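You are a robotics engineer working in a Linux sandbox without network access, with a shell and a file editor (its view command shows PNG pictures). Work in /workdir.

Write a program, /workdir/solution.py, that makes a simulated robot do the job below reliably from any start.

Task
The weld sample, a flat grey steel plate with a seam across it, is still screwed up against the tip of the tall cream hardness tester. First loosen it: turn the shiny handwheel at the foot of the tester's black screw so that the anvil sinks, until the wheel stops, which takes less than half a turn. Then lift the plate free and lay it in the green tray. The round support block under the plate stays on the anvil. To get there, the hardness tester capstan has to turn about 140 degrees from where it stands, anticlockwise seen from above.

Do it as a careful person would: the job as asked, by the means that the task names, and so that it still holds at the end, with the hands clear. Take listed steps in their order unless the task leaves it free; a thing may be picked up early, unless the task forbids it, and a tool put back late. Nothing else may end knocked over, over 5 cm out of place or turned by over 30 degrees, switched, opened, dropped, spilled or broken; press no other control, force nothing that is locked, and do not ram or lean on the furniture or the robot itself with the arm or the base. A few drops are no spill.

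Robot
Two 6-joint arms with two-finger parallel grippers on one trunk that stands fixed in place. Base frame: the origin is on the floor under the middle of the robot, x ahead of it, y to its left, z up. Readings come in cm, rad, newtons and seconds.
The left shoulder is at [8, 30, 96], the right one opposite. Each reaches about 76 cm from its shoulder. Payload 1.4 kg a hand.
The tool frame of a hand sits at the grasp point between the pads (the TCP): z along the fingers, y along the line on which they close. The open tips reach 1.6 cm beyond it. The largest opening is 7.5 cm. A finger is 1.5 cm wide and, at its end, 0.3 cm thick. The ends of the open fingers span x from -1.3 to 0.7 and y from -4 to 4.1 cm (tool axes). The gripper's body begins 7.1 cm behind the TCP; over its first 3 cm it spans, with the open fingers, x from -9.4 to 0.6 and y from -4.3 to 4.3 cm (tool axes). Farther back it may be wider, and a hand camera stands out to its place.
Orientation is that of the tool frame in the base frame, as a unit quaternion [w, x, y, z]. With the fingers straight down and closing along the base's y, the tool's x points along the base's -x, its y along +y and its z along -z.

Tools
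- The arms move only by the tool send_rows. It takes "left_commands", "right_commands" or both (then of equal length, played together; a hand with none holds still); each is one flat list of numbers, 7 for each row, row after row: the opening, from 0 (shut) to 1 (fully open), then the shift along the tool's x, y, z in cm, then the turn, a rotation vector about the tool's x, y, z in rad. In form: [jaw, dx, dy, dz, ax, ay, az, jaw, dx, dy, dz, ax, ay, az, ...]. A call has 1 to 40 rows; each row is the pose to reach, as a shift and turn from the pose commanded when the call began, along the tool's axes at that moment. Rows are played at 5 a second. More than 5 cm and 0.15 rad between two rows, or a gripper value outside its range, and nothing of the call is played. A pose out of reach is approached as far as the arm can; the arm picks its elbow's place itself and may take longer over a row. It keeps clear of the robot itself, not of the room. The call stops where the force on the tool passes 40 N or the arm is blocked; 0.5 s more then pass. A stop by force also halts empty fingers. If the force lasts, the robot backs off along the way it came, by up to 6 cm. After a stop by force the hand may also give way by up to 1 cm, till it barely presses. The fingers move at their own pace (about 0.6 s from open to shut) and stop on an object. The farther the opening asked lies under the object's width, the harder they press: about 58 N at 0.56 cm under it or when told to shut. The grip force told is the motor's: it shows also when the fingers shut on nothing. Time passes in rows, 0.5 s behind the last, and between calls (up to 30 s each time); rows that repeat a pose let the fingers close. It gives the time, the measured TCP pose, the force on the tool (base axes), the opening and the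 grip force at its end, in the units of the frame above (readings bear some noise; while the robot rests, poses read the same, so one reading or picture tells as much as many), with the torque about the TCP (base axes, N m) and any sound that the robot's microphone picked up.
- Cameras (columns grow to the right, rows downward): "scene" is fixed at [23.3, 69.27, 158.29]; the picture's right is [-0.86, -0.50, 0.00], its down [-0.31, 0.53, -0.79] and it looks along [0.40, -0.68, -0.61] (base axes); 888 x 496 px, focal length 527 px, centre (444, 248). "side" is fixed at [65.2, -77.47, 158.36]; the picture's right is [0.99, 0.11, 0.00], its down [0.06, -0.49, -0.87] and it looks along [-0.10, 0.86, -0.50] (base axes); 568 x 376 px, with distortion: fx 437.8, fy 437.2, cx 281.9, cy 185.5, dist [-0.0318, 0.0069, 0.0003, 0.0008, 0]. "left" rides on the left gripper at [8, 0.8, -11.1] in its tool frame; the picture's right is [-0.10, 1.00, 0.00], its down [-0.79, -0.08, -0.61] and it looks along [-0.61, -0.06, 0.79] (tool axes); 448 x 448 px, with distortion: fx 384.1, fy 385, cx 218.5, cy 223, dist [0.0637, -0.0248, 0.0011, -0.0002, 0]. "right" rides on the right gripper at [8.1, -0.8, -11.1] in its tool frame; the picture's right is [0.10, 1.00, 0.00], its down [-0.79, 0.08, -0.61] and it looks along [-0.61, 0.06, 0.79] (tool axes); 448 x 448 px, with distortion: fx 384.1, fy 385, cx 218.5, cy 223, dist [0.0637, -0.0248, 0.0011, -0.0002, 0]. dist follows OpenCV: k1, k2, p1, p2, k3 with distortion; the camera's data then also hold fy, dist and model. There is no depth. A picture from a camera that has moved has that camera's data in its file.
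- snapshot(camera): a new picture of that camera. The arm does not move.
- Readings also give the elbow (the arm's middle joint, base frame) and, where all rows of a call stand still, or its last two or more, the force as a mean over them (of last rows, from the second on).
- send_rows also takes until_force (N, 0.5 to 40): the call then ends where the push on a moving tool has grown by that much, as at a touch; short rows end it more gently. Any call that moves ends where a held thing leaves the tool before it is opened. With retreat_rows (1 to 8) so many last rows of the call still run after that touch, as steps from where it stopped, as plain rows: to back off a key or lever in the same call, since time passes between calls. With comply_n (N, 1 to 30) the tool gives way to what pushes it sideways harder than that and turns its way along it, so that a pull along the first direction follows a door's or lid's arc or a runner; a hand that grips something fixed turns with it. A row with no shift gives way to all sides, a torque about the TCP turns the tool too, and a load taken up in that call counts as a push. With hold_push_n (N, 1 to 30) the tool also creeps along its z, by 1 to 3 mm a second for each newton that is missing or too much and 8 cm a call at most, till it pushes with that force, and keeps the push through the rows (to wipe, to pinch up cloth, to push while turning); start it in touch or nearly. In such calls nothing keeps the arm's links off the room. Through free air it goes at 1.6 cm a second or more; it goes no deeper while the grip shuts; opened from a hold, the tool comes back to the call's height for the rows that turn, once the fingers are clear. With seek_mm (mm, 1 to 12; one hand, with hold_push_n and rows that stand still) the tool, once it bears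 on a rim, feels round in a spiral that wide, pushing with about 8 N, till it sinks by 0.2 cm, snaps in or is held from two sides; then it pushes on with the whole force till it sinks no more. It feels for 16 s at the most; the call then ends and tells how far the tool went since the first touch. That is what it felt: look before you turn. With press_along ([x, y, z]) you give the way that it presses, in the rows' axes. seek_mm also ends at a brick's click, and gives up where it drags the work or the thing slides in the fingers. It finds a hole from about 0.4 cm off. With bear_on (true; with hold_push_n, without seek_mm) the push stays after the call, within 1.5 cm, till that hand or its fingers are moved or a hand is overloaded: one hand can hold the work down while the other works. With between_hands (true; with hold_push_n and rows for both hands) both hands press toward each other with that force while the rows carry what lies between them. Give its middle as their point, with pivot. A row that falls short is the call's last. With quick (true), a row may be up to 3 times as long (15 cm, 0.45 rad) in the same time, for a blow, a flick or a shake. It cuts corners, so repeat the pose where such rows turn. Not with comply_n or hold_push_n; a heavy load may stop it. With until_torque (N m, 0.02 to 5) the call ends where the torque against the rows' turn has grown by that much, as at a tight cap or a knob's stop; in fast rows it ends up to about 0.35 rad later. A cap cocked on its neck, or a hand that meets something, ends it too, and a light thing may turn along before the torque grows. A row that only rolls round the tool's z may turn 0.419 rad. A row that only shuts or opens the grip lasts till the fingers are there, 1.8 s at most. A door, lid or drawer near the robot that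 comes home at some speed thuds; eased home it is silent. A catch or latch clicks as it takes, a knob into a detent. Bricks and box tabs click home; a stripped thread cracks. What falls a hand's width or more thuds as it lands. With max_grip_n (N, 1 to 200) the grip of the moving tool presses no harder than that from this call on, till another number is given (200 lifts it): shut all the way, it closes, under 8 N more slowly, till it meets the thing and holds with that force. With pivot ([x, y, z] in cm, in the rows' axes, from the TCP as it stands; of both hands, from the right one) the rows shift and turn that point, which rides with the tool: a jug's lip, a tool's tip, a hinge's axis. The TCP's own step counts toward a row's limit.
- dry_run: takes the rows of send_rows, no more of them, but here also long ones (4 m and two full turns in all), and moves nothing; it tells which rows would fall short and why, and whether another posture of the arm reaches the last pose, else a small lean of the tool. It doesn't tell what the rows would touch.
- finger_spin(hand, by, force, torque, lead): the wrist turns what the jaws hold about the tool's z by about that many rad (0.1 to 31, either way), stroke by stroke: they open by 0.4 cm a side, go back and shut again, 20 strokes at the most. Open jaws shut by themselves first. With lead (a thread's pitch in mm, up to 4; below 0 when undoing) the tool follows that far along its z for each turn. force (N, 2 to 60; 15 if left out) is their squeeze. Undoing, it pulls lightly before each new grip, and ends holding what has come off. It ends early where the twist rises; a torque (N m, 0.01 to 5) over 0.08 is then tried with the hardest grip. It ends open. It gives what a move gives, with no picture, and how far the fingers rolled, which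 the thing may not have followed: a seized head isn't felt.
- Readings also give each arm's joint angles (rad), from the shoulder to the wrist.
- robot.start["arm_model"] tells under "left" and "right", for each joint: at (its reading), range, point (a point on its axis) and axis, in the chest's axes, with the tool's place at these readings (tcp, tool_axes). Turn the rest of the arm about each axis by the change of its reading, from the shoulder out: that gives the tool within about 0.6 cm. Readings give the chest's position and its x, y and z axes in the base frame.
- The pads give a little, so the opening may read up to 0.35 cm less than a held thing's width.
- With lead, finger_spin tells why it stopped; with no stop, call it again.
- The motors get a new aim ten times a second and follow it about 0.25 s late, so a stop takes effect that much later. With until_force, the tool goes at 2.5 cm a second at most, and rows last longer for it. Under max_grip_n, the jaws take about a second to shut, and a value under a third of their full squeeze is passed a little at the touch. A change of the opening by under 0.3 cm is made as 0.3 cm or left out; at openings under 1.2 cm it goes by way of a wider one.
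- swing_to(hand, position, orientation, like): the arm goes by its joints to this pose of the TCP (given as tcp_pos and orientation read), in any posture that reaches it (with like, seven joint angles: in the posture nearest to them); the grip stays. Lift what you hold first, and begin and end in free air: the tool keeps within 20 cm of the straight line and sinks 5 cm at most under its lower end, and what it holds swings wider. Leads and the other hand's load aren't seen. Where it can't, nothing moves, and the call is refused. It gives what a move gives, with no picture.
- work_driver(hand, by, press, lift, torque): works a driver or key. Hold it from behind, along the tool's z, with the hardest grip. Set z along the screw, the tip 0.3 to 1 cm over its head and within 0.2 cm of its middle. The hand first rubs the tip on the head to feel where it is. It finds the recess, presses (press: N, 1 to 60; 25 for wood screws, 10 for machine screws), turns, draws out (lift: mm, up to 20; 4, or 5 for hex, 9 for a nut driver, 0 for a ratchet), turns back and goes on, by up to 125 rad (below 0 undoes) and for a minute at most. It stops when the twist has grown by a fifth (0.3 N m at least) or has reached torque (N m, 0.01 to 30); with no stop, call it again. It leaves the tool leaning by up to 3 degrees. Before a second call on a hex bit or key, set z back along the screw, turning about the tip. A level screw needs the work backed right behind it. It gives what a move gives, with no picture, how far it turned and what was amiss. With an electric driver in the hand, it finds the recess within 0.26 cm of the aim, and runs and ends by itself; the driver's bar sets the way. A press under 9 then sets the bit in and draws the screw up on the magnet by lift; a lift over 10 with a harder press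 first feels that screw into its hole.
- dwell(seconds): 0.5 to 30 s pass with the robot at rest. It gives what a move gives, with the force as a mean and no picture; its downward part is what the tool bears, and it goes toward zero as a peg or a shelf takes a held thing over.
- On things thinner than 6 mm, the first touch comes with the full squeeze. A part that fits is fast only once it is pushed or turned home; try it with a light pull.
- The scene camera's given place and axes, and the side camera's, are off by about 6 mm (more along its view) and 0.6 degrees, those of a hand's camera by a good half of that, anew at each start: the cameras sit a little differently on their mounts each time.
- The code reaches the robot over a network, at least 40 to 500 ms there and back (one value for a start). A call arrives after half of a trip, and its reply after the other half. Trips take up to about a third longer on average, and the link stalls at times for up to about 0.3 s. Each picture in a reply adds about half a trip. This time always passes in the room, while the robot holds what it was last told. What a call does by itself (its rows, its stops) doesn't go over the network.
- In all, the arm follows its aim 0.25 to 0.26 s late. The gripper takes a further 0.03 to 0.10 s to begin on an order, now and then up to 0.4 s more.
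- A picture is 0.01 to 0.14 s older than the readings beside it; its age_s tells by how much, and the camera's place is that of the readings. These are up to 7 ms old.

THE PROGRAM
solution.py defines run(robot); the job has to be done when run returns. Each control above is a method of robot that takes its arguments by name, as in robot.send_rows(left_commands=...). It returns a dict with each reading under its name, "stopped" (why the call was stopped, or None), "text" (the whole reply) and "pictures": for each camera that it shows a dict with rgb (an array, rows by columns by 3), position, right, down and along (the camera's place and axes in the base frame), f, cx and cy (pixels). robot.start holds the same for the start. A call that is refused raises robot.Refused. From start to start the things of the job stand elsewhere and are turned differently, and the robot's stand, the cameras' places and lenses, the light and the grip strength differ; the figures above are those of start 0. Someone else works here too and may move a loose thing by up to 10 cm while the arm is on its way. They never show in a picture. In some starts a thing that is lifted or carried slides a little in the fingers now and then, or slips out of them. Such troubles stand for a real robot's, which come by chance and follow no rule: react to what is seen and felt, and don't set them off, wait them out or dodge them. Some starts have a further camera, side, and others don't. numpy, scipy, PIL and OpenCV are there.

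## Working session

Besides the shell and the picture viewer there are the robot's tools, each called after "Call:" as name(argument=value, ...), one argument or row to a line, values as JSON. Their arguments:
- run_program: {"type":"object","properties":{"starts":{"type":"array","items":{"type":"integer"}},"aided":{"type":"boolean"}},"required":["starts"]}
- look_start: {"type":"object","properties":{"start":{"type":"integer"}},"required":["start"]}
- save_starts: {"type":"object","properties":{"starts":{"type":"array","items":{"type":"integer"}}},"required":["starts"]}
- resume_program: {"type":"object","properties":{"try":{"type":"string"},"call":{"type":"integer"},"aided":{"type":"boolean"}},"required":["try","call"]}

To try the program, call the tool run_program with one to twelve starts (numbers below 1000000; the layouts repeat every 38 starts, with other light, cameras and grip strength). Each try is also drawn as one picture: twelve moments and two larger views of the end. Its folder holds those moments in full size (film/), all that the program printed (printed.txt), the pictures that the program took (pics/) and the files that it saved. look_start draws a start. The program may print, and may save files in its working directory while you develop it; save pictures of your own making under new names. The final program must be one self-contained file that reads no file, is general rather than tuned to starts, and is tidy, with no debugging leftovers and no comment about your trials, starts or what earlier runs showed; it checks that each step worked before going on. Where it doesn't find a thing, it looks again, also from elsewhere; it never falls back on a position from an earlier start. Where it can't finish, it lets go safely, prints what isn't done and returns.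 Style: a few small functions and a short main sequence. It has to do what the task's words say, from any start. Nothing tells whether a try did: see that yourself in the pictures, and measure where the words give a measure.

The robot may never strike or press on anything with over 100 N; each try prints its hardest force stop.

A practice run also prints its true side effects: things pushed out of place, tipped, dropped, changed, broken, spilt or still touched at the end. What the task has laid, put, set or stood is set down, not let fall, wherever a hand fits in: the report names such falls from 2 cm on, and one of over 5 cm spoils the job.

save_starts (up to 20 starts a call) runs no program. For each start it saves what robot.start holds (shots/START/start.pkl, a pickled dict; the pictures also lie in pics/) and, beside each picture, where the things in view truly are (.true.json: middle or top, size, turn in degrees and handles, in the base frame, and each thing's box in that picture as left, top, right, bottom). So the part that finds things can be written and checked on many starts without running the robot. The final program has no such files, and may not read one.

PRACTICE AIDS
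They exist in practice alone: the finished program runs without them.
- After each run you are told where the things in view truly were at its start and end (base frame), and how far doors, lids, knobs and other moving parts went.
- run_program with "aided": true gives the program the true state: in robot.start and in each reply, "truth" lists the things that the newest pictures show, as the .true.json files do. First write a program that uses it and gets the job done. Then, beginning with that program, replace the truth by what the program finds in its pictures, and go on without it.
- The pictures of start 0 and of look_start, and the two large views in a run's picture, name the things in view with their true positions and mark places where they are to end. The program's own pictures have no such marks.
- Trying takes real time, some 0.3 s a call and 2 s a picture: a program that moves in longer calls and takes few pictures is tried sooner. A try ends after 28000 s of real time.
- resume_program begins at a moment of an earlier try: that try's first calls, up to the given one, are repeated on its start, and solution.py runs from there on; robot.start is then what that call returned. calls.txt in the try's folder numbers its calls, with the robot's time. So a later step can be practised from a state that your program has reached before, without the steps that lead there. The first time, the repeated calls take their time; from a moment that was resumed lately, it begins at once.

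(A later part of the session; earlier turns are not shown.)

```bash
cd /workdir && ls && cat build.sh && wc -l *.py && cat e_steps.py
```

```text
a_geom.py
b_vision.py
brief.sh
build.sh
c_arm.py
cam.py
d_find.py
d_find_v2.py
d_find_v3.py
dbg.py
ds.py
e1.py
e2.py
e3.py
e4.py
e5.py
e6.py
e7.py
e_steps.py
e_steps_v1.py
e_steps_v2.py
e_steps_v3.py
e_steps_v4.py
exp_open.py
fit1.pkl
fit2.pkl
fit3.pkl
kin.py
lib.py
lib2.py
m.png
mk.sh
model.txt
mont.py
nofixed.py
noside.py
o1.txt
o2.txt
off.py
pics
ref.pkl
runs
shallow.py
shots
show.sh
solution.py
start0
summ.py
t1.py
t10.py
t11.py
t12.py
t13.py
t14.py
t15.py
t16.py
t17.py
t18.py
t19.py
t2.py
t20.py
t21.py
t22.py
t23.py
t24.py
t25.py
t26.py
t27.py
t28.py
t29.py
t3.py
t30.py
t31.py
t32.py
t33.py
t34.py
t35.py
t36.py
t37.py
t38.py
t39.py
t4.py
t40.py
t5.py
t6.py
t7.py
t8.py
t9.py
v
vis.py
x1.py
x2.py
x3.py
#!/bin/bash
cat a_geom.py b_vision.py c_arm.py $(ls d_find.py e_steps.py 2>/dev/null) "$@" > solution.py
    85 a_geom.py
   220 b_vision.py
   157 c_arm.py
    15 cam.py
   170 d_find.py
   146 d_find_v2.py
   156 d_find_v3.py
   102 dbg.py
    18 ds.py
     9 e1.py
    30 e2.py
    14 e3.py
    19 e4.py
    31 e5.py
    29 e6.py
    15 e7.py
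   342 e_steps.py
   258 e_steps_v1.py
   266 e_steps_v2.py
   327 e_steps_v3.py
   333 e_steps_v4.py
    21 exp_open.py
    42 kin.py
   103 lib.py
    20 lib2.py
    13 mont.py
     4 nofixed.py
     5 noside.py
    20 off.py
     6 shallow.py
  1082 solution.py
    13 summ.py
    22 t1.py
    23 t10.py
    13 t11.py
    11 t12.py
     9 t13.py
    14 t14.py
    13 t15.py
    11 t16.py
    13 t17.py
    30 t18.py
    14 t19.py
    35 t2.py
    10 t20.py
    12 t21.py
    18 t22.py
    14 t23.py
    31 t24.py
    22 t25.py
    16 t26.py
    36 t27.py
    13 t28.py
    21 t29.py
    12 t3.py
    15 t30.py
    16 t31.py
    10 t32.py
    43 t33.py
    10 t34.py
    14 t35.py
    10 t36.py
    22 t37.py
    14 t38.py
    16 t39.py
    10 t4.py
     9 t40.py
    15 t5.py
    11 t6.py
    24 t7.py
    11 t8.py
    16 t9.py
   121 vis.py
    58 x1.py
    12 x2.py
    26 x3.py
  4967 total


# ---------------------------------------------------------------- the handwheel

def align(arm, shape, T):
    """Measure the arm's error on a thing that lies at T. Returns the picture, or None if the thing does not show."""
    view = arm.view()
    seen, share = fit(view, shape, [T])
    if share > 0.42:
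        arm.correct(seen, T)
        view.T = arm.T @ arm.mount
        return view


def read_wheel(left, tester, sink, angles):
    """Which of the angles the wheel's peg stands at. It takes views from two sides, as the screw may hide it from one."""
    contrasts = []
    for yaw in -5, -33, 12, -20:
        left.go(left.first_easy([tester @ flat(0, 0, 0, yaw) @ tool((-24, 0, 113 - k), 0, 37 - 2.4 * k) for k in range(7)]))
        view = align(left, tester_shape(sink), tester)
        if view:
            contrasts.append(peg_contrast(view, tester, angles))
            if len(contrasts) > 1 and sum(contrasts).max() > 0.7:
                return angles[sum(contrasts).argmax()]
    raise Unfinished('the handwheel and its peg were not found')


def sweep_peg(left, tester, angle):
    """Wipe the peg across the front of the screw with the pad of the open left finger.

    The hand is rolled so that its camera clears the tester's foot.
    """
    def pad_at(side):
        return tester @ flat(0, 0, 0, -25) @ tool((-5.1, side, 103.2), 0, 0, -35) @ shift(-0.6, -FULL_OPENING / 2)

    first = pad_at(peg_at(angle + 25)[1] + 2.6)
    left.go(shift(z=2) @ first @ shift(z=-9))
    align(left, tester_shape(0, angle), tester)
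    left.settle(first, step=1.5, tolerance=0.5)
    left.go(pad_at(-7.5), step=0.5)
    left.leave(shift(y=1.5) @ left.T, shift(y=1.5, z=2) @ left.T @ shift(z=-8))


def push_peg(left, tester, angle, stop):
    """Push the peg on round with the notch between the fingertips, till the wheel's stop is felt."""
    straight = heading(-at(inv(tester), left.shoulder))

    def behind(angle, distance):
        return tester @ tool(peg_at(angle, 103.6), straight + 0.2 * (angle - stop), 2, -35) @ shift(0.3, 0, -2.4 - distance)

    left.go(shift(z=4) @ behind(angle, 9))
    align(left, tester_shape(SINK, angle), tester)
    left.grip(1.5)
    left.settle(behind(angle, 3.5), tolerance=0.4)
    align(left, tester_shape(SINK, angle), tester)
    left.settle(behind(angle, 2), tolerance=0.3)
    if left.go(*[behind(a, -1) for a in np.linspace(angle, stop - 15, 10)], step=0.7):
        left.follow([behind(stop, -depth) for depth in np.arange(0, 2.5, 0.4)], until_force=20)
    left.leave(left.T @ shift(z=-6), shift(-4, 0, 3) @ left.T @ shift(z=-6))
    left.grip(FULL_OPENING)


def loosen(left, tester):
    """Turn the wheel down to its stop, and look after each stroke how far it has got."""
    start = angle = read_wheel(left, tester, 0, np.arange(100, 170))
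    stop, pushes = start + TURN, 0
    for _ in range(7):
        if angle > 182:
            push_peg(left, tester, min(angle, stop - 15), stop)
            pushes += 1
        else:
            sweep_peg(left, tester, angle)
        angle = read_wheel(left, tester, SINK, np.arange(start - 5, stop + 7))
        if pushes and stop - angle <= 2 + 2 * pushes:
            return
    raise Unfinished(f'the handwheel turned only {angle - start} degrees and is not at its stop')


# ---------------------------------------------------------------- the plate

Way = namedtuple('Way', 'cost arm pitch plate')


def from_above(pitch):
    """The hand in the frame of the plate that it takes from above."""
    return tool((0, 0, 0.9), 0, pitch) @ shift(0.3, 0, -1.5)


def strain(arm, T):
    """Cost of a pose: the degrees by which the hand has to lean, and much more where that does not help."""
    easy = arm.eased(T)
    return np.degrees(norm(gap(T, easy)[3:])) + 200 * max(0, -arm.margin(easy))


def plan_laying(arm, hand, goal):
    """Cost and turn of the easiest way to lay the plate down at the goal."""
    return min((strain(arm, goal @ flat(0, 0, 2, half + skew) @ hand) + 0.8 * abs(skew), half + skew)
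               for half, skew in product((0, 180), (0, -7, 7, -14, 14)))


def picking_cost(arm, pitch, plate):
    """Cost of reaching the plate's middle, or else its near end."""
    return min(cost + 100 * max(0, 0.15 - arm.margin(plate @ shift(-back, 0, 2) @ from_above(pitch))) for cost, back in ((0, 0), (30, 3)))


def plan(arms, places, goal):
    """The easiest way to the goal from any of these places of the plate, each with its own cost."""
    ways = [Way(np.inf, None, None, None)]
    for arm, pitch in product(arms, (60, 55, 50, 45)):
        laying = plan_laying(arm, from_above(pitch), goal)[0] + 0.3 * (60 - pitch)
        if laying < 60:
            ways += [Way(cost + picking_cost(arm, pitch, plate) + laying, arm, pitch, plate) for cost, plate in places]
    return min(ways, key=lambda way: way.cost)


def level_at(left, place):
    """The left hand with the plate at a place on the bench, its fingers as level as the laden wrist allows."""
    return left.first_easy([place @ tool((-0.8, 0, 0.4), 0, pitch) for pitch in range(-4, 30, 3)], PLATE_WEIGHT)


def resting_place(arms, tester, edge, tray):
    """A free place on the bench, on the way to the tray and so near the edge that the camera under level fingers hangs beside it."""
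    sides, places = at(inv(tester) @ tray, TRAY.parts[0].corners)[:, 1], []
    for y, yaw in product(range(-34, 9, 2), (0, 15)):
        place, room = tester @ flat(5.2 - edge, y, BENCH, yaw), y - sides.max()
        if room > 10:
            hand = level_at(arms[0], place)
            if arms[0].margin(hand, PLATE_WEIGHT) > 0:
                places.append((-25 * hand[2, 2] + 0.4 * max(0, 18 - room) - 0.05 * y + 0.1 * yaw, place))
    way = plan(arms, places, tray)
    if way.cost > 100:
        raise Unfinished('no hand can bring the plate to the tray')
    return way.plate


def ease(A, B, rows):
    return [moved(A, gap(A, B) * (1 - np.cos(np.pi * k / rows)) / 2) for k in range(1, rows + 1)]


def grip_on_anvil(left, tester):
    """Take the plate by its long sides, as near its middle as the arm reaches. Returns how far the middle lies ahead.

    Fingers that point upward reach farther. They have little room beside the plate, so they go in by short steps.
    """
    def level(x):
        return pose(at(tester, [x, 0, grasp[2, 3]]), grasp[:3, :3])

    grasps = [tester @ tool((x, 0, 119.2), 0, pitch) @ shift(z=-1.5) for x, pitch in zip(
        (-1.5, -2, -2.5, -3, -3, -3.5, -3.5, -4, -4.5), (-12, -12, -12, -12, -17, -17, -22, -22, -22))]
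    grasp = grasps[0]
    for least_width in 5.8, 5.8, 5.5:
        for x in -16, -12.5:
            left.settle(level(x), tolerance=0.5)
            align(left, tester_shape(SINK), tester)
            grasp = left.first_easy(grasps, enough=0.04)
        left.settle(*map(level, (-12, -11.5, -11, -10.5, -10, -9.3, -8.5, -7.5, -6.3)), grasp, step=1)
        if norm(gap(left.T, grasp)[:3]) < 1:
            left.grip(0)
            if left.holds_plate() and left.width > least_width:
                return -2.2 - at(inv(tester), left.T[:3, 3])[0]
            left.grip(FULL_OPENING)
        left.leave(level(-16))
    raise Unfinished('the plate could not be gripped')


def take_out(left, tester, place):
    """Draw the plate out and set it down on the bench, in one move, as the wrist cannot bear it at rest.

    A hand that stays high stands on a plate that hangs down, or on its camera: it tries again from farther in, then out.
    Returns where the plate lies, or None if it slipped out on the way.
    """
    reach = grip_on_anvil(left, tester)
    way = [left.T] * 2 + ease(left.T, shift(-15, 0, 0.3) @ left.T, 11)
    for inward, outward in (0, 0), (4, 0), (0, 2):
        down = level_at(left, shift(-outward) @ place)
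        way += ease(way[-1], shift(inward, 0, 12) @ down, 13) + ease(shift(inward, 0, 12) @ down, down, 10) + [down] * 4
        left.follow(way, [3.5, 7] + [8.5] * (len(way) - 6) + [6, 3, 0, 0])
        if not left.holds_plate() or left.T[2, 3] < BENCH + 5:
            break
        way = [left.T] * 2
    plate = flat(*left.T[:2, 3], BENCH, heading(left.T[:, 1]) - 90) @ shift(reach) if left.holds_plate() else None
    left.grip(FULL_OPENING)
    rise = max(0, BENCH + 15 - left.T[2, 3])
    left.leave(shift(-2, 0, rise / 3) @ left.T, shift(-7, 0, rise) @ left.T)
    left.park()
    return plate


def pick(arm, pitch, plate):
    """Grip the plate on the bench, looking on the way whether it still lies there. Returns the hand in its frame, or None."""
    grasps = [plate @ from_above(p) for p in range(pitch, 44, -5)] + [plate @ shift(-back) @ from_above(45) for back in (1, 2)]
    grasp = grasps[0]
    arm.go(arm.eased(shift(z=4) @ grasp @ shift(z=-14)))
    for back in 9, 3, 3, 3:
        arm.settle(arm.eased(grasp @ shift(z=-back)), tolerance=0.5)
        seen, share = fit_plate(arm.view(), plate)
        if share < 0.47:
            return None
        arm.correct(seen, plate)
        grasp = arm.first_easy(grasps, enough=-0.05)
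        if norm(gap(arm.T, grasp @ shift(z=-3))[:3]) < 1:
            break
    arm.settle(grasp @ shift(z=-3), tolerance=0.15)
    arm.go(grasp, shift(z=-1.6) @ grasp, step=0.6)
    arm.grip(0)
    if arm.holds_plate():
        return shift(np.clip(at(inv(plate), arm.T[:3, 3])[0] - at(inv(plate), grasp[:3, 3])[0], -1.5, 1.5)) @ inv(plate) @ grasp


def sight_tray(robot, arm, hand, tray):
    """Look past the held plate at the tray, which may have been moved. Returns its pose and whether the hand is set on it."""
    view = arm.view()
    shown = cv2.erode(green(view), np.ones((7, 7), np.uint8))
    view.blank(at(arm.T @ inv(hand), Box((-6.5, -3.2, -1), (6, 3.2, 2)).corners), 10)
    view.free |= shown
    seen, overlap = match_tray(view, tray)
    if overlap < 0.7:
        seen, share = max(map(spot_tray, fixed_views(robot)), key=lambda trial: trial[1])
        return (seen, norm(gap(seen, tray)[:3]) < 1.5) if share > 0.35 else (tray, False)
    arm.correct(refine(view, TRAY, seen, pose(seen[:3, 3], tray[:3, :3]), [2, 2, 1, 0.05, 0.05, 0.05])[0], tray)
    return tray, norm(gap(seen, tray)[:3]) < 2.5


def carry(arm, T):
    """The way of the laden hand up to the height that clears the tray's rim and over to T."""
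    rise = BENCH + 12 - arm.T[2, 3]
    way = [arm.T] + (ease(arm.T, arm.eased(shift(z=rise) @ arm.T), 9) if rise > 2 else [])
    return way + ease(way[-1], arm.eased(T), int(norm(gap(way[-1], T)[:3]) / 1.8) + 3)


def lower(arm, down):
    """Bring the plate over its place and down till it rests, in one move. Tells whether it came all the way down."""
    way = carry(arm, shift(z=8.5) @ down)
    way += way[-1:] + line(way[-1], shift(z=-0.7) @ arm.eased(down), 0.7)
    arm.follow(way + way[-1:] * 3, [PLATE_WEIGHT] * len(way) + [5, 2, 0])
    return arm.holds_plate() and arm.T[2, 3] < down[2, 3] + 2.5


def bring_to_tray(robot, arm, hand, tray):
    """Lift the gripped plate and lower it into the tray. Returns the tray's pose if the plate rests there."""
    for _ in range(5):
        cost, turn = plan_laying(arm, hand, tray)
        if cost < 60 and arm.holds_plate():
            way = carry(arm, tray @ flat(0, 0, 0, turn) @ tool((-8.5, 0, 12.2), 0, 45))
            arm.follow(way, [5] + [PLATE_WEIGHT] * (len(way) - 1))
        if cost < 60 and arm.holds_plate():
            tray, sighted = sight_tray(robot, arm, hand, tray)
            if sighted and lower(arm, tray @ flat(0, 0, 0.4, plan_laying(arm, hand, tray)[1]) @ hand):
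                return tray


def slide_up(arm):
    """Draw the fingers 1 cm up the resting plate, with a grip too light to lift it."""
    arm.grip(0, max_grip_n=1)
    clear = shift(z=1) @ arm.T
    for pull in range(1, 9):
        if arm.holds_plate() and arm.T[2, 3] < clear[2, 3] - 0.15:
            arm.follow([clear], pull)


def let_go(arm):
    """The fingers fill the tray's width: they slide up till they have room to open a little, and open fully above it."""
    for _ in range(3):
        if arm.width < 6.27:
            slide_up(arm)
            arm.grip(6.35, max_grip_n=200)
    arm.go(arm.eased(shift(z=max(0, BENCH + 12 - arm.T[2, 3])) @ arm.T), step=1)
    arm.grip(FULL_OPENING)


def lies_in_tray(arm, tray):
    facing = flat(*tray[:3, 3], heading(tray[:3, 3] - arm.shoulder))
    arm.go(arm.first_easy([facing @ tool((-back, 0, 15), 0, 68) for back in range(9, 20, 2)]))
    view = arm.view()
    tray, overlap = match_tray(view, tray)
    middle = view.silhouette(at(tray, Box((-3, -0.5, 1.9), (3, 0.5, 2)).corners)) & view.free
    return overlap > 0.5 and 2 * np.count_nonzero(middle & green(view)) < np.count_nonzero(middle)


def lay_in_tray(robot, way, tray):
    """Move the plate from the bench into the tray, or else put it back. Tells whether it is seen to lie in the tray."""
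    _, arm, pitch, plate = way
    hand, laid = pick(arm, pitch, plate), None
    try:
        laid = None if hand is None else bring_to_tray(robot, arm, hand, tray)
    finally:
        if laid is None and arm.holds_plate():
            lower(arm, plate @ hand)
        let_go(arm)
    return hand is not None and lies_in_tray(arm, tray if laid is None else laid)


def hand_on(way, place):
    """Move the plate to a place on the bench from which the other hand can take it."""
    _, arm, pitch, plate = way
    hand = pick(arm, pitch, plate)
    if hand is not None:
        lower(arm, place @ flat(0, 0, 0, plan_laying(arm, hand, place)[1]) @ hand)
    let_go(arm)


def move_plate(robot, arms, tester, edge):
    """Take the plate out and lay it in the tray. Whenever it is lost or has been moved, look for it anew."""
    def find_tray():
        return find('tray', spot_tray, 0.45, fixed_views(robot), hand_views(arms[::-1]))

    plate = take_out(arms[0], tester, resting_place(arms, tester, edge, find_tray()))
    for _ in range(7):
        if plate is None:
            plate = find('plate', spot_plate, 0.52, hand_views(arms[::-1]), fixed_views(robot))
        tray, either_end = find_tray(), [(0, plate), (0, plate @ flat(0, 0, 0, 180))]
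        way = plan(arms, either_end, tray)
        if way.cost > 30:
            place = resting_place(arms, tester, edge, tray)
            detour = plan(arms, either_end, place)
            if detour.cost + 25 < way.cost and norm(gap(plate, place)[:3]) > 4:
                way, tray = detour, None
        if way.cost > 200:
            raise Unfinished('the plate lies out of reach')
        if tray is None:
            hand_on(way, place)
        elif lay_in_tray(robot, way, tray):
            return
        way.arm.park()
        plate = None
    raise Unfinished('the plate is not in the tray')


def run(robot):
    left, right = arms = Arm(robot, 'left'), Arm(robot, 'right')
    try:
        tester = find('tester', spot_tester, 0.4, fixed_views(robot), hand_views(arms, 22))
        yaw, edge = find('edge of the bench', lambda view: spot_edge(view, tester), 0.25, fixed_views(robot), hand_views(arms))
        tester = flat(*tester[:2, 3], 0, yaw)
        right.park()
        left.park()
        loosen(left, tester)
        move_plate(robot, arms, tester, edge)
    except (Unfinished, robot.Refused) as trouble:
        print('Not done:', trouble)
    for arm in arms:
        arm.park()
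```

```bash
cd /workdir && cat a_geom.py c_arm.py
```

```text
"""Loosen the hardness tester's handwheel, take out the weld sample and lay it in the green tray.

The left hand turns the wheel by its peg and draws the plate out with level fingers, which alone reach that far.
Level fingers do not fit into the tray, so the plate is set down on the bench and taken again from above.
The joints are soft and have play: before each touch the hand's camera measures where the hand truly is.
Lengths are in cm, poses are 4x4 matrices in the base frame; yaw, pitch, roll and peg angles are in degrees.
"""
from collections import namedtuple
from copy import copy
from itertools import chain, product

import cv2
import numpy as np
from numpy.linalg import inv, norm
from scipy.spatial.transform import Rotation

BENCH = 86.0            # height of the bench top
TURN = 140              # turn of the wheel down to its stop
SINK = 0.39             # the anvil sinks by this much over that turn
PEG_RADIUS = 5.5        # distance of the wheel's peg from the screw's axis
PLATE_WEIGHT = 8.1      # N
PLATE_WIDTH = 6.0
FULL_OPENING = 7.5


class Unfinished(Exception):
    """A step did not work and cannot be made up for."""


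# ---------------------------------------------------------------- poses

def rotation(vector):
    return cv2.Rodrigues(np.asarray(vector, float))[0]


def rotvec(R):
    return Rotation.from_matrix(R).as_rotvec()


def pose(p=(0, 0, 0), R=np.eye(3)):
    T = np.eye(4)
    T[:3, :3], T[:3, 3] = R, p
    return T


def shift(x=0, y=0, z=0):
    return pose((x, y, z))


def flat(x, y, z, yaw=0):
    return pose((x, y, z), rotation([0, 0, np.radians(yaw)]))


def tool(p, yaw, pitch, roll=0):
    """Hand at p whose fingers point along yaw, pitch below the horizon."""
    return pose(p, Rotation.from_euler('ZYZ', [yaw, pitch + 90, roll], degrees=True).as_matrix())


def heading(vector):
    return np.degrees(np.arctan2(vector[1], vector[0]))


def at(T, points):
    return np.asarray(points, float) @ T[:3, :3].T + T[:3, 3]


def gap(A, B):
    """Shift and rotation vector that lead from A to B."""
    return np.r_[B[:3, 3] - A[:3, 3], rotvec(B[:3, :3] @ A[:3, :3].T)]


def moved(T, step):
    return pose(T[:3, 3] + step[:3], rotation(step[3:]) @ T[:3, :3])


def turned_about(point, R):
    return pose(point - R @ point, R)


def line(A, B, step=2.5, turn=0.1):
    g = gap(A, B)
    n = int(max(norm(g[:3]) / step, norm(g[3:]) / turn)) + 1
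    return [moved(A, g * k / n) for k in range(1, n + 1)]


# ---------------------------------------------------------------- arms

class Arm:
    """One arm. `read` is the tool's pose as the motors tell it, `T` as it truly is, `aim` as last commanded."""

    JOINTS = [0, 1, 3, 4, 5, 6]
    STIFFNESS = np.array([80, 80, 80, 10, 10, 10])                      # N m / rad
    FRICTION = np.array([0.007, 0.012, 0.012, 0.008, 0.008, 0.008])     # rad by which a joint trails
    WRIST = shift(-4.4, 0, -24)                                         # most of the play lies here

    def __init__(self, robot, side):
        self.robot, self.side, start = robot, side, robot.start
        model = start['arm_model'][side]
        self.zero, self.limits, self.points, axes = (np.array(model[k])[self.JOINTS] for k in ('at', 'range', 'point', 'axis'))
        self.axes = axes / norm(axes, axis=1, keepdims=True)
        self.chest = pose(start['chest position'], np.array(start['chest axes']).T)
        self.tcp = pose(model['tcp'], Rotation.from_matrix(np.array(model['tool_axes']).T).as_matrix())
        self.shoulder = at(self.chest, self.points[1])
        self.take(start)
        self.aim = self.home = self.read
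        self.mount = inv(self.read) @ camera_pose(start['pictures'][side])
        self.opening, self.error, self.aim_known = FULL_OPENING, np.zeros(6), True

    def take(self, reply):
        orientation = Rotation.from_quat(np.roll(reply[self.side + '_orientation'], -1))
        self.read = pose(reply[self.side + '_tcp_pos'], orientation.as_matrix())
        self.width = reply[self.side + '_width']
        self.joints = np.array(reply[self.side + '_joint angles'])[self.JOINTS]

    @property
    def T(self):
        return moved(self.read @ self.WRIST, self.error) @ inv(self.WRIST)

    def forward(self, joints):
        """Tool pose and Jacobian."""
        T, axes, points = self.chest, [], []
        for axis, point, turn in zip(self.axes, self.points, joints - self.zero):
            axes.append(T[:3, :3] @ axis)
            points.append(at(T, point))
            T = T @ turned_about(point, rotation(axis * turn))
        T = T @ self.tcp
        return T, np.c_[np.cross(axes, T[:3, 3] - points), axes].T

    def inverse(self, T, joints):
        """Joint angles for a pose as read, and how far they miss it."""
        weights = np.array([1, 1, 1, 20, 20, 20])
        for _ in range(30):
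            reached, J = self.forward(joints)
            miss, J = gap(reached, T) * weights, J * weights[:, None]
            if norm(miss) < 0.02:
                break
            step = np.linalg.solve(J.T @ J + np.eye(6), J.T @ miss)
            joints = np.clip(joints + step * min(1, 0.5 / np.abs(step).max()), *self.limits.T)
        return joints, norm(miss)

    def as_read(self, T):
        return moved(T @ self.WRIST, -self.error) @ inv(self.WRIST)

    def sag(self, joints, load):
        """By how much the joints give way to a load (N) in the hand."""
        return self.forward(joints)[1][2] * load / 100 / self.STIFFNESS

    def margin(self, T, load=0.0):
        """How far the joints stay from their limits and the elbow from its full stretch (rad); below 0 is out of reach."""
        joints, miss = self.inverse(self.as_read(T), self.zero)
        joints = joints + self.sag(joints, load)
        return min(joints[2] - 0.65, *(joints - self.limits[:, 0]), *(self.limits[:, 1] - joints)) - miss

    def first_easy(self, poses, load=0.0, enough=0.07):
        """The first of the poses that is reached with ease, else the easiest."""
        margins = []
        for T in poses:
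            margins.append(self.margin(T, load))
            if margins[-1] > enough:
                break
        return poses[np.argmax(margins)]

    def eased(self, T):
        """T with the fingers leaned away from the shoulder as far as it takes to reach it with ease."""
        axis = np.cross(T[:3, 3] - self.shoulder, [0, 0, 1])
        return self.first_easy([moved(T, np.r_[0, 0, 0, axis / norm(axis) * lean]) for lean in np.arange(0, 0.6, 0.05)])

    def play(self, aims, **options):
        """Send poses as rows. Returns why the call was stopped, if it was; the robot then aims at about where it stood."""
        rows = [[self.opening / FULL_OPENING, *gap(np.eye(4), inv(self.aim) @ aim)] for aim in aims]
        reply = self.robot.send_rows(**{self.side + '_commands': np.ravel(rows).tolist()}, **options)
        self.take(reply)
        self.aim = aims[-1]
        if reply['stopped']:
            sunk = self.sag(self.joints, PLATE_WEIGHT * (self.holds_plate() and self.T[2, 3] > BENCH + 4))
            self.aim = moved(self.read, gap(self.forward(self.joints)[0], self.forward(self.joints + sunk)[0]))
            self.aim_known = False
        return reply['stopped']

    def follow(self, poses, load=0.0, trim=0.0, **options):
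        """Go through true poses, leading the joints by their friction and by their sag under a load (N).

        Tells whether the move ran to its end.
        """
        joints, lead, aims = self.inverse(self.read, self.joints)[0], 0, [self.aim]
        for T, weight in zip(poses, np.broadcast_to(load, len(poses))):
            last, joints = joints, self.inverse(self.as_read(T), joints)[0]
            lead = np.clip(lead + 2 * (joints - last), -self.FRICTION, self.FRICTION)
            led = np.clip(joints + lead + self.sag(joints, weight) + trim, *self.limits.T)
            aims += line(aims[-1], self.forward(led)[0], 4.8, 0.145)
        for first in range(1, len(aims), 40):
            if self.play(aims[first:first + 40], **options):
                return False
        if not (self.aim_known or np.any(load)):
            self.aim, self.aim_known = moved(self.aim, gap(self.forward(joints)[0], self.read)), True
        return True

    def go(self, *targets, step=2.5, **options):
        corners = [self.T, *targets]
        return self.follow([T for A, B in zip(corners, targets) for T in line(A, B, step)], **options)

    def leave(self, *targets):
        """Back out from between things, and more slowly if that is stopped."""
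        if not any(self.go(*targets, step=step) for step in (1, 0.5, 0.3)):
            raise Unfinished(f'the {self.side} hand is caught')

    def settle(self, *targets, step=2.5, tolerance=0.25):
        """Go to the targets one by one, and take out after each what the joints' friction leaves."""
        trim = 0
        for k, T in enumerate(targets + targets[-1:] * 3):
            if k >= len(targets) and norm(gap(self.T, T)[:3]) < tolerance:
                break
            self.go(T, step=step, trim=trim)
            trim = trim + 0.4 * (self.inverse(self.as_read(T), self.joints)[0] - self.inverse(self.read, self.joints)[0])

    def park(self):
        self.error = np.zeros(6)
        self.go(self.eased(shift(-6, np.copysign(6, self.shoulder[1]), 14) @ self.home))

    def grip(self, opening, **options):
        self.opening = opening
        self.play([self.aim], **options)

    def holds_plate(self):
        return self.opening == 0 and abs(self.width - PLATE_WIDTH) < 0.5

    def view(self):
        """Picture of the hand's camera with the fingers left out."""
        view = View(self.robot.snapshot(camera=self.side)['pictures'][self.side], on_hand=True)
        self.read = view.T @ inv(self.mount)
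        view.T = self.T @ self.mount
        finger = np.array([(0.5, 0, 1.7), (0.5, 0.4, 1.7), (-0.9, 0, 1.7), (0.7, 2.2, -4), (0.7, 2.5, -6.5), (0.7, 0, -6.5),
                           (-9.4, 0, -6.5)]) + [0, self.width / 2, 0]
        for part in finger, finger * [1, -1, 1], Box((-9, -4.5, -8), (0.7, 4.5, -5.8)).corners:
            view.blank(at(self.T, part))
        return view

    def correct(self, seen, true):
        """A thing that lies at `true` was seen at `seen`: put the difference down to the arm."""
        self.error = gap(self.read @ self.WRIST, true @ inv(seen) @ self.T @ self.WRIST)
```

```bash
cd /workdir && cat b_vision.py d_find.py
```

```text
# ---------------------------------------------------------------- shapes of the things

def segment(a, b):
    """Points along a straight edge, each with the edge's direction."""
    a, b = np.array(a, float), np.array(b, float)
    n = max(2, int(norm(b - a) / 0.4))
    return np.c_[a + np.outer((np.arange(n) + 0.5) / n, b - a), np.tile((b - a) / norm(b - a), (n, 1))]


class Box:
    def __init__(self, low, high):
        self.low, self.high = np.array(low, float), np.array(high, float)
        self.corners = np.array(list(product(*zip(low, high))), float)
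        self.all_edges = np.vstack([segment(a, b) for a, b in product(self.corners, self.corners)
                                    if (a < b).sum() == 1 and (a <= b).all()])

    def edges(self, eye):
        return self.all_edges

    def hides(self, points, eye):
        rays = points - eye + 1e-9
        a, b = (self.low + 0.03 - eye) / rays, (self.high - 0.03 - eye) / rays
        return np.maximum(np.minimum(a, b).max(1), 0) < np.minimum(np.maximum(a, b).min(1), 1)


class Cylinder:
    def __init__(self, radius, bottom, top, axis=(0, 0), rims=True):
        self.radius, self.bottom, self.top, self.axis, self.rims = radius, bottom, top, np.array(axis, float), rims

    def edges(self, eye):
        to_eye = eye[:2] - self.axis
        a = np.radians(heading(to_eye)) + np.arccos(min(1, self.radius / norm(to_eye))) * np.array([-1, 1])
        found = [segment([*p, self.bottom], [*p, self.top]) for p in self.axis + self.radius * np.c_[np.cos(a), np.sin(a)]]
        a = np.linspace(0, 2 * np.pi, int(14 * self.radius), endpoint=False)
        ring = self.axis + self.radius * np.c_[np.cos(a), np.sin(a)]
        found += [np.c_[ring, z + 0 * a, -np.sin(a), np.cos(a), 0 * a] for z in (self.bottom, self.top) if self.rims]
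        return np.vstack(found)

    def hides(self, points, eye):
        rays, e = points - eye + 1e-9, eye[:2] - self.axis
        A, B = (rays[:, :2] ** 2).sum(1), rays[:, :2] @ e
        root = np.sqrt(np.maximum(B * B - A * (e @ e - (self.radius - 0.03) ** 2), 0))
        a, b = (self.bottom + 0.03 - eye[2]) / rays[:, 2], (self.top - 0.03 - eye[2]) / rays[:, 2]
        enter, leave = np.maximum((-B - root) / A, np.minimum(a, b)), np.minimum((-B + root) / A, np.maximum(a, b))
        return np.maximum(enter, 0) < np.minimum(leave, 1)


class Shape:
    """Parts whose edges are looked for, and solids that hide those edges."""

    def __init__(self, parts, solids, middle):
        self.parts, self.solids, self.middle = parts, solids, middle

    def outline(self, view, T):
        """Visible edge points of the shape at T: in its own frame, in the picture, and the edges' normals there."""
        eye = at(inv(T), view.T[:3, 3])
        edges = np.vstack([part.edges(eye) for part in self.parts])
        for solid in self.solids:
            edges = edges[~solid.hides(edges[:, :3], eye)]
        pixels = view.project(at(T, edges[:, :3]))
        along = view.project(at(T, edges[:, :3] + 0.01 * edges[:, 3:])) - pixels
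        return edges[:, :3], pixels, along[:, ::-1] * [-1, 1] / (norm(along, axis=1, keepdims=True) + 1e-9)


def peg_at(angle, z=0):
    return at(flat(0, 0, z, angle), [PEG_RADIUS, 0, 0])


def peg_shape(angle, bottom=100.8):
    return Cylinder(0.65, bottom, 105.05, peg_at(angle)[:2])


def tester_shape(sink=0.0, angle=None):
    """Wheel, screw, anvil, block, plate and tip, about the screw's axis; heights count from the floor."""
    parts = [Cylinder(7.5, 99, 100.8), Cylinder(1.65, 101.8, 113.4 - sink, rims=False),
             Cylinder(4, 113.4 - sink, 115.4 - sink), Cylinder(3.2, 115.4 - sink, 118.4 - sink),
             Box((-7.7, -3, 118.4 - sink), (3.3, 3, 120 - sink)),
             Cylinder(0.53, 120.8, 123.5, rims=False), Cylinder(2, 123.5, 127.1)]
    parts += [] if angle is None else [peg_shape(angle)]
    return Shape(parts, parts + [Box((-10.2, -10.5, BENCH), (30, 10.5, 98.4)), Box((-6, -8, 127.2), (30, 8, 160))], (0, 0, 112))


SLAB = Box((-5.5, -3, 0), (5.5, 3, 1.6))
PLATE = Shape([SLAB], [SLAB], (0, 0, 0.8))
TRAY = Shape([Box((-7.9, -5.9, 0.1), (7.9, 5.9, 5.9)), Box((-7.45, -5.45, 0.4), (7.45, 5.45, 5.9))],
             [Box((-7.9, -5.9, 0.1), (7.9, 5.9, 0.4)), Box((-7.9, -5.9, 0.1), (-7.45, 5.9, 5.9)), Box((7.45, -5.9, 0.1), (7.9, 5.9, 5.9)),
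              Box((-7.9, -5.9, 0.1), (7.9, -5.45, 5.9)), Box((-7.9, 5.45, 0.1), (7.9, 5.9, 5.9))], (0, 0, 3))


# ---------------------------------------------------------------- pictures

class View:
    """A picture with its camera's pose T, which is only rough for a camera on a hand; `free` marks the pixels that count."""

    def __init__(self, picture, on_hand=False):
        self.rgb, self.on_hand = np.ascontiguousarray(picture['rgb']), on_hand
        self.height, self.width = self.rgb.shape[:2]
        self.T = camera_pose(picture)
        self.focal = np.array([picture['f'], picture.get('fy', picture['f'])])
        self.centre = np.array([picture['cx'], picture['cy']]) - 0.5
        self.k1, self.k2 = picture.get('dist', (0, 0))[:2]
        smooth = cv2.GaussianBlur(np.sqrt(self.rgb.astype(np.float32)), (0, 0), 0.9)
        self.slopes = cv2.Sobel(smooth, -1, 1, 0) / 8, cv2.Sobel(smooth, -1, 0, 1) / 8
        self.free = np.ones((self.height, self.width), np.uint8)

    def project(self, points):
        local = (points - self.T[:3, 3]) @ self.T[:3, :3]
        n = local[..., :2] / np.maximum(local[..., 2:], 1e-3)
        r2 = np.minimum((n * n).sum(-1, keepdims=True), 2)
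        return n * (1 + self.k1 * r2 + self.k2 * r2 * r2) * self.focal + self.centre

    def ray(self, pixel):
        return self.T[:3, :3] @ np.r_[(pixel - self.centre) / self.focal, 1]

    def on_level(self, pixel, z):
        ray = self.ray(pixel)
        return self.T[:3, 3] + ray * (z - self.T[2, 3]) / ray[2]

    def silhouette(self, points):
        mask = np.zeros_like(self.free)
        cv2.fillConvexPoly(mask, cv2.convexHull(np.clip(self.project(points), -3000, 3000).round().astype(np.int32)), 1)
        return mask

    def blank(self, points, margin=8):
        self.free[cv2.dilate(self.silhouette(points), np.ones((2 * margin + 1,) * 2, np.uint8)) > 0] = 0

    def only(self, mask):
        view = copy(self)
        view.free = self.free * mask
        return view

    def sees(self, pixels):
        u, v = np.moveaxis(np.clip(pixels, 0, [self.width - 1, self.height - 1]).round().astype(int), -1, 0)
        return (u > 1) & (v > 1) & (u < self.width - 2) & (v < self.height - 2) & (self.free[v, u] > 0)

    def across(self, pixels, normals, offsets):
        """Strength of the edges that run the right way, at offsets along each pixel's normal."""
        spots = (pixels[:, None] + offsets[:, None] * normals[:, None]).astype(np.float32)
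        gx, gy = (cv2.remap(slope, spots, None, cv2.INTER_LINEAR) for slope in self.slopes)
        nx, ny = normals[:, None, :1], normals[:, None, 1:]
        return np.maximum(norm(gx * nx + gy * ny, axis=-1) - norm(gy * nx - gx * ny, axis=-1), 0) * self.sees(spots)

    def edge_maps(self, reach):
        """For twelve directions, how much more of an edge each pixel is than its surroundings; padded for slide()."""
        gx, gy = self.slopes
        maps = []
        for a in np.arange(12) * np.pi / 12:
            c, s = np.cos(a), np.sin(a)
            edge = norm(c * gx + s * gy, axis=-1) - 2 * norm(c * gy - s * gx, axis=-1)
            edge = np.clip(edge / 0.35, 0, 1).astype(np.float32) * self.free
            edge = cv2.GaussianBlur(cv2.dilate(edge, np.ones((3, 3), np.uint8)), (0, 0), 1.5)
            maps.append(np.pad(edge - cv2.blur(edge, (25, 25)), 2 * reach))
        return maps


def camera_pose(picture):
    axes = np.c_[picture['right'], picture['down'], picture['along']]
    return pose(picture['position'], Rotation.from_matrix(axes).as_matrix())


def slide(maps, pixels, normals, reach):
    """Best score of an outline moved by up to `reach` pixels each way, and that move."""
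    size = 2 * reach + 1
    scores = np.zeros((size, size), np.float32)
    directions = np.round(np.arctan2(normals[:, 1], normals[:, 0]) / np.pi * 12).astype(int) % 12
    for (u, v), k in zip(pixels.round().astype(int) + reach, directions):
        if 0 <= u <= maps[k].shape[1] - size and 0 <= v <= maps[k].shape[0] - size:
            scores += maps[k][v:v + size, u:u + size]
    return scores.max(), np.array(np.unravel_index(scores.argmax(), scores.shape))[::-1] - reach


def refine(view, shape, T, prior, spread):
    """Pull the shape's outline onto the picture's edges. Returns the pose, the points that match, and their share."""
    stiffness = np.diag(1 / np.square(spread))
    for reach in (10, 8, 6, 4, 3, 3, 2, 2):
        points, pixels, normals = shape.outline(view, T)
        seen = view.sees(pixels)
        points, pixels, normals = points[seen], pixels[seen], normals[seen]
        if len(points) < 15:
            return T, 0, 0
        offsets = np.arange(-reach, reach + 0.1, 0.5)
        edge = view.across(pixels, normals, offsets)
        before, here, after = edge[:, :-2], edge[:, 1:-1], edge[:, 2:]
        peaks = here * ((here >= after) & (here > before))
        best = np.arange(len(points)), (np.minimum(peaks, 0.6) * np.exp(-(offsets[1:-1] / reach) ** 2)).argmax(1)
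        trust = np.clip(peaks[best] / 0.25, 0, 1) ** 2
        bend = np.minimum(before - 2 * here + after, -1e-6)
        miss = offsets[1:-1][best[1]] + np.clip(0.25 * (before - after) / bend, -0.5, 0.5)[best]
        middle = shift(*shape.middle)

        def nudged(step):
            return moved(T @ middle, step) @ inv(middle)

        J = np.stack([((view.project(at(nudged(d), points)) - pixels) * normals).sum(1) / 1e-4 for d in np.eye(6) * 1e-4], 1)
        step = np.zeros(6)
        for _ in range(4):
            w = 0.3 * trust / (1 + ((miss - J @ step) / (0.25 * reach)) ** 2) ** 2
            step = np.linalg.solve(J.T @ (J * w[:, None]) + stiffness, J.T @ (w * miss) + stiffness @ gap(T @ middle, prior @ middle))
        T = nudged(step)
    matched = (trust * (np.abs(miss - J @ step) < 1)).sum()
    return T, matched, matched / len(points)


def fit(view, shape, guesses, reach=80):
    """Pose of a shape in a hand camera's picture, which may be some cm and degrees off. Returns it and the matched share."""
    maps, eye, trials = view.edge_maps(reach), view.T[:3, 3], []
    for guess, spin, scale in product(guesses, (-0.1, -0.05, 0, 0.05, 0.1), (0.9, 0.95, 1, 1.05, 1.1)):
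        sight = at(guess, shape.middle) - eye
        T = pose(sight * (scale - 1)) @ turned_about(eye, rotation(spin * sight / norm(sight))) @ guess
        _, pixels, normals = shape.outline(view, T)
        score, move = slide(maps, pixels, normals, reach)
        if score > 0 and view.sees(pixels + move).any():
            spot = pixels[view.sees(pixels + move)].mean(0)
            a, b = view.ray(spot), view.ray(spot + move)
            trials.append((score, turned_about(eye, rotation(np.cross(a, b) / norm(a) / norm(b))) @ T, guess))
    trials = [(guesses[0], guesses[0])] + [trial[1:] for trial in sorted(trials, key=lambda trial: -trial[0])[:4]]
    T, _, share = max((refine(view, shape, T, guess, [3, 3, 3, 0.06, 0.06, 0.08]) for T, guess in trials), key=lambda r: r[1])
    return T, share



# ---------------------------------------------------------------- finding the things

def search(view, shape, guesses, reach=40):
    """Pose of a shape that stands upright at a known height near one of the guesses. Returns it and the matched share."""
    if view.on_hand:
        return fit(view, shape, guesses)
    maps, trials = view.edge_maps(reach), []
    for T in guesses:
        middle = at(T, shape.middle)
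        score, move = slide(maps, *shape.outline(view, T)[1:], reach)
        if score > 0:
            spot = view.project(middle)
            trials.append((score, pose(view.on_level(spot + move, middle[2]) - view.on_level(spot, middle[2])) @ T))
    trials = [T for _, T in sorted(trials, key=lambda trial: -trial[0])[:4]] or guesses[:1]
    T, _, share = max((refine(view, shape, T, T, [3, 3, 0.1, 0.005, 0.005, 0.1]) for T in trials), key=lambda r: r[1])
    return T, share


def upright(view, shape, T, z):
    """A fitted pose set upright at the height z, and the share of its outline that lies in the picture."""
    return flat(*at(T, shape.middle)[:2], z, heading(T[:, 0])), view.sees(shape.outline(view, T)[1]).mean()


def green(view):
    r, g, b = np.moveaxis(cv2.blur(view.rgb, (3, 3)).astype(float), -1, 0)
    return ((g > 1.25 * r + 6) & (g > 1.08 * b + 4)).astype(np.uint8) * view.free


def grey(view):
    """Pixels without colour that are darker than the bench around them, but not black."""
    rgb = cv2.blur(view.rgb, (3, 3)).astype(np.float32) + 5
    light = rgb.mean(-1)
    bench = cv2.morphologyEx(light, cv2.MORPH_CLOSE, np.ones((181, 181), np.uint8))
    mask = (light < 0.8 * bench) & (light > 0.2 * bench) & (np.ptp(rgb, axis=-1) < 0.25 * light)
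    return cv2.morphologyEx(mask.astype(np.uint8), cv2.MORPH_CLOSE, np.ones((5, 5), np.uint8)) * view.free


def spot_edge(view, tester):
    """The bench's edge is the straight line before the tester where light turns to dark. Returns yaw and distance, and its strength."""
    depth, side = np.meshgrid(np.arange(14, 45, 0.2), np.arange(-60, 20.0), indexing='ij')
    light, trials = np.log(view.rgb.astype(np.float32).mean(-1) + 10), []
    for yaw in np.arange(-15, 15.1):
        frame = flat(*tester[:2, 3], BENCH, yaw)
        front_face_seen = at(inv(frame), view.T[:3, 3])[0] < -depth
        pixels = view.project(at(frame, np.dstack([-depth, side, -2.5 * front_face_seen]))).astype(np.float32)
        strip = cv2.remap(light, pixels, None, cv2.INTER_LINEAR, borderMode=cv2.BORDER_REPLICATE)
        on_top = (strip[:-4] > np.median(strip[:40]) - 0.3) & view.sees(pixels[2:-2])
        drop = (np.tanh((strip[:-4] - strip[4:]) / 0.4) * on_top).mean(1)
        trials.append(((yaw, depth[drop.argmax() + 2, 0]), drop.max()))
    return max(trials, key=lambda trial: trial[1])


def spot_tray(view):
    """The tray is the largest green patch over the bench within the arms' reach. Returns its pose and the matched share."""
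    patch = green(view) * view.silhouette(Box((40, -75, BENCH), (85, 50, BENCH + 6)).corners)
    count, labels, stats, centres = cv2.connectedComponentsWithStats(cv2.dilate(patch, np.ones((9, 9), np.uint8)))
    if count < 2:
        return None, 0
    largest = 1 + stats[1:, cv2.CC_STAT_AREA].argmax()
    x, y, _ = view.on_level(centres[largest], BENCH + 3)
    guesses = [flat(x, y, BENCH, yaw) for yaw in range(-90, 90, 10)]
    if view.on_hand:
        best, _ = max((match_tray(view, T) for T in guesses[::3]), key=lambda trial: trial[1])
        guesses = [best @ flat(0, 0, 0, yaw) for yaw in (0, -15, 15)]
    T, _ = search(view.only(labels == largest), TRAY, guesses)
    inside, patch = view.silhouette(at(T, TRAY.parts[0].corners)), patch * (labels == largest)
    T, shown = upright(view, TRAY, T, BENCH)
    return T, shown ** 2 * (inside * patch).sum() / (inside.sum() + 5 * (patch > inside).sum() + 1)


def match_tray(view, tray):
    """Move the tray over the bench till its silhouette covers the green pixels. Returns its pose and the overlap."""
    patch = green(view)

    def overlap(T):
        inside = view.silhouette(at(T, TRAY.parts[0].all_edges[::3, :3])) & view.free
        return np.count_nonzero(inside & patch) / (np.count_nonzero(patch) + 0.4 * np.count_nonzero(inside > patch) + 500)

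    for step in 3, 1.5, 0.7, 0.7, 0.3:
        moves = np.array(list(product(range(-3, 4), range(-3, 4), [0], (-3, 0, 3)))) * step
        tray = tray @ flat(*max(moves, key=lambda move: overlap(tray @ flat(*move)) - 0.002 * norm(move)))
    return tray, overlap(tray)


def peg_contrast(view, tester, angles):
    """For each angle of the wheel, how much darker the place of the black peg's upper end is than what lies beside and above it."""
    def covered(radius, bottom, top, axis=(0, 0)):
        return view.silhouette(at(tester, Cylinder(radius, bottom, top, axis).edges(np.array([99, 0, 0]))[:, :3])) > 0

    light, contrasts = np.log(view.rgb.astype(np.float32).mean(-1) + 10), np.zeros(len(angles))
    clear = (view.free > 0) & ~covered(1.95, 101, 112)
    for k, angle in enumerate(angles):
        axis = peg_at(angle)[:2]
        end = covered(0.6, 103.3, 105, axis)
        beside = covered(0.95, 103.3, 105, axis) & ~covered(0.7, 101, 106.5, axis)
        above = covered(0.65, 105, 105.6, axis) & ~covered(0.7, 101, 105.15, axis)
        shades = [light[clear & region] for region in (end, beside, above)]
        if all(map(len, shades)):
            contrasts[k] = ((shades[1].mean() + shades[2].mean()) / 2 - shades[0].mean()) * len(shades[0]) / end.sum()
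    return contrasts


def spot_tester(view):
    T, share = search(view, tester_shape(), [flat(x, y, 0) for x in (66, 76, 86) for y in range(-30, 41, 10)])
    T, shown = upright(view, tester_shape(), T, 0)
    return T, share * shown


def best_oblong(view, patch):
    """The place on the bench at which the patch, seen from above, is most like the plate."""
    grid, trials = np.dstack(np.meshgrid(*[np.arange(-65, 65, 0.5)] * 2, 0.8)), []
    for yaw in range(-90, 90, 10):
        points = at(flat(58, 0, BENCH, yaw), grid)
        from_top = cv2.remap(patch.astype(np.float32), view.project(points).astype(np.float32), None, cv2.INTER_LINEAR)
        score = cv2.blur(from_top, (22, 12)) - cv2.blur(from_top, (34, 24))
        trials.append((score.max(), yaw, *points.reshape(-1, 3)[score.argmax(), :2]))
    _, yaw, x, y = max(trials)
    return flat(x, y, BENCH, yaw)


def fit_plate(view, guess, yaws=(0,), reach=80):
    """Pose of the plate within some cm of the guess, and how well it matches the picture's edges and a grey patch."""
    patch, trials = grey(view), []
    for x, y in product((0, 3, -3), repeat=2):
        T, share = fit(view, PLATE, [guess @ flat(x, y, 0, yaw) for yaw in yaws], reach)
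        inside = view.silhouette(at(T, SLAB.corners)) & view.free
        spilt = np.count_nonzero(cv2.dilate(inside, np.ones((21, 21), np.uint8)) & patch > inside)
        trials.append((T, share * np.count_nonzero(inside & patch) / (np.count_nonzero(inside) + 0.4 * spilt + 1)))
        if trials[-1][1] > 0.72:
            break
    return max(trials, key=lambda trial: trial[1])


def spot_plate(view):
    """The plate is the grey oblong on the bench that fits best. Returns its pose and the matched share."""
    untried, trials = grey(view) * view.silhouette(Box((42, -66, BENCH), (76, 60, BENCH + 1.6)).corners), []
    for _ in range(3):
        guess = best_oblong(view, untried)
        untried[view.silhouette(at(guess, SLAB.corners)) > 0] = 0
        T, share = fit_plate(view, guess, (0, -12, 12), 50)
        T, shown = upright(view, PLATE, T, BENCH)
        trials.append((T, share * shown))
    return max(trials, key=lambda trial: trial[1])


def fixed_views(robot):
    for camera in 'scene', 'side':
        if camera in robot.start['pictures']:
            yield View(robot.snapshot(camera=camera)['pictures'][camera])


def hand_views(arms, pitch=60):
    """Pictures along the bench from over its edge; the hand is parked again before they are used."""
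    for arm in arms:
        views = []
        for share_of_the_way in 1.0, 0.6, 0.1:
            arm.go(arm.eased(tool((38, share_of_the_way * arm.home[1, 3], 104), 0, pitch)))
            views.append(arm.view())
        arm.park()
        yield from views[::-1]


def find(name, spot, enough, *views):
    """Look at one picture after another till the thing shows. Returns where it is."""
    for view in chain(*views):
        where, share = spot(view)
        if share > enough:
            return where
    raise Unfinished(f'the {name} was not found')
```

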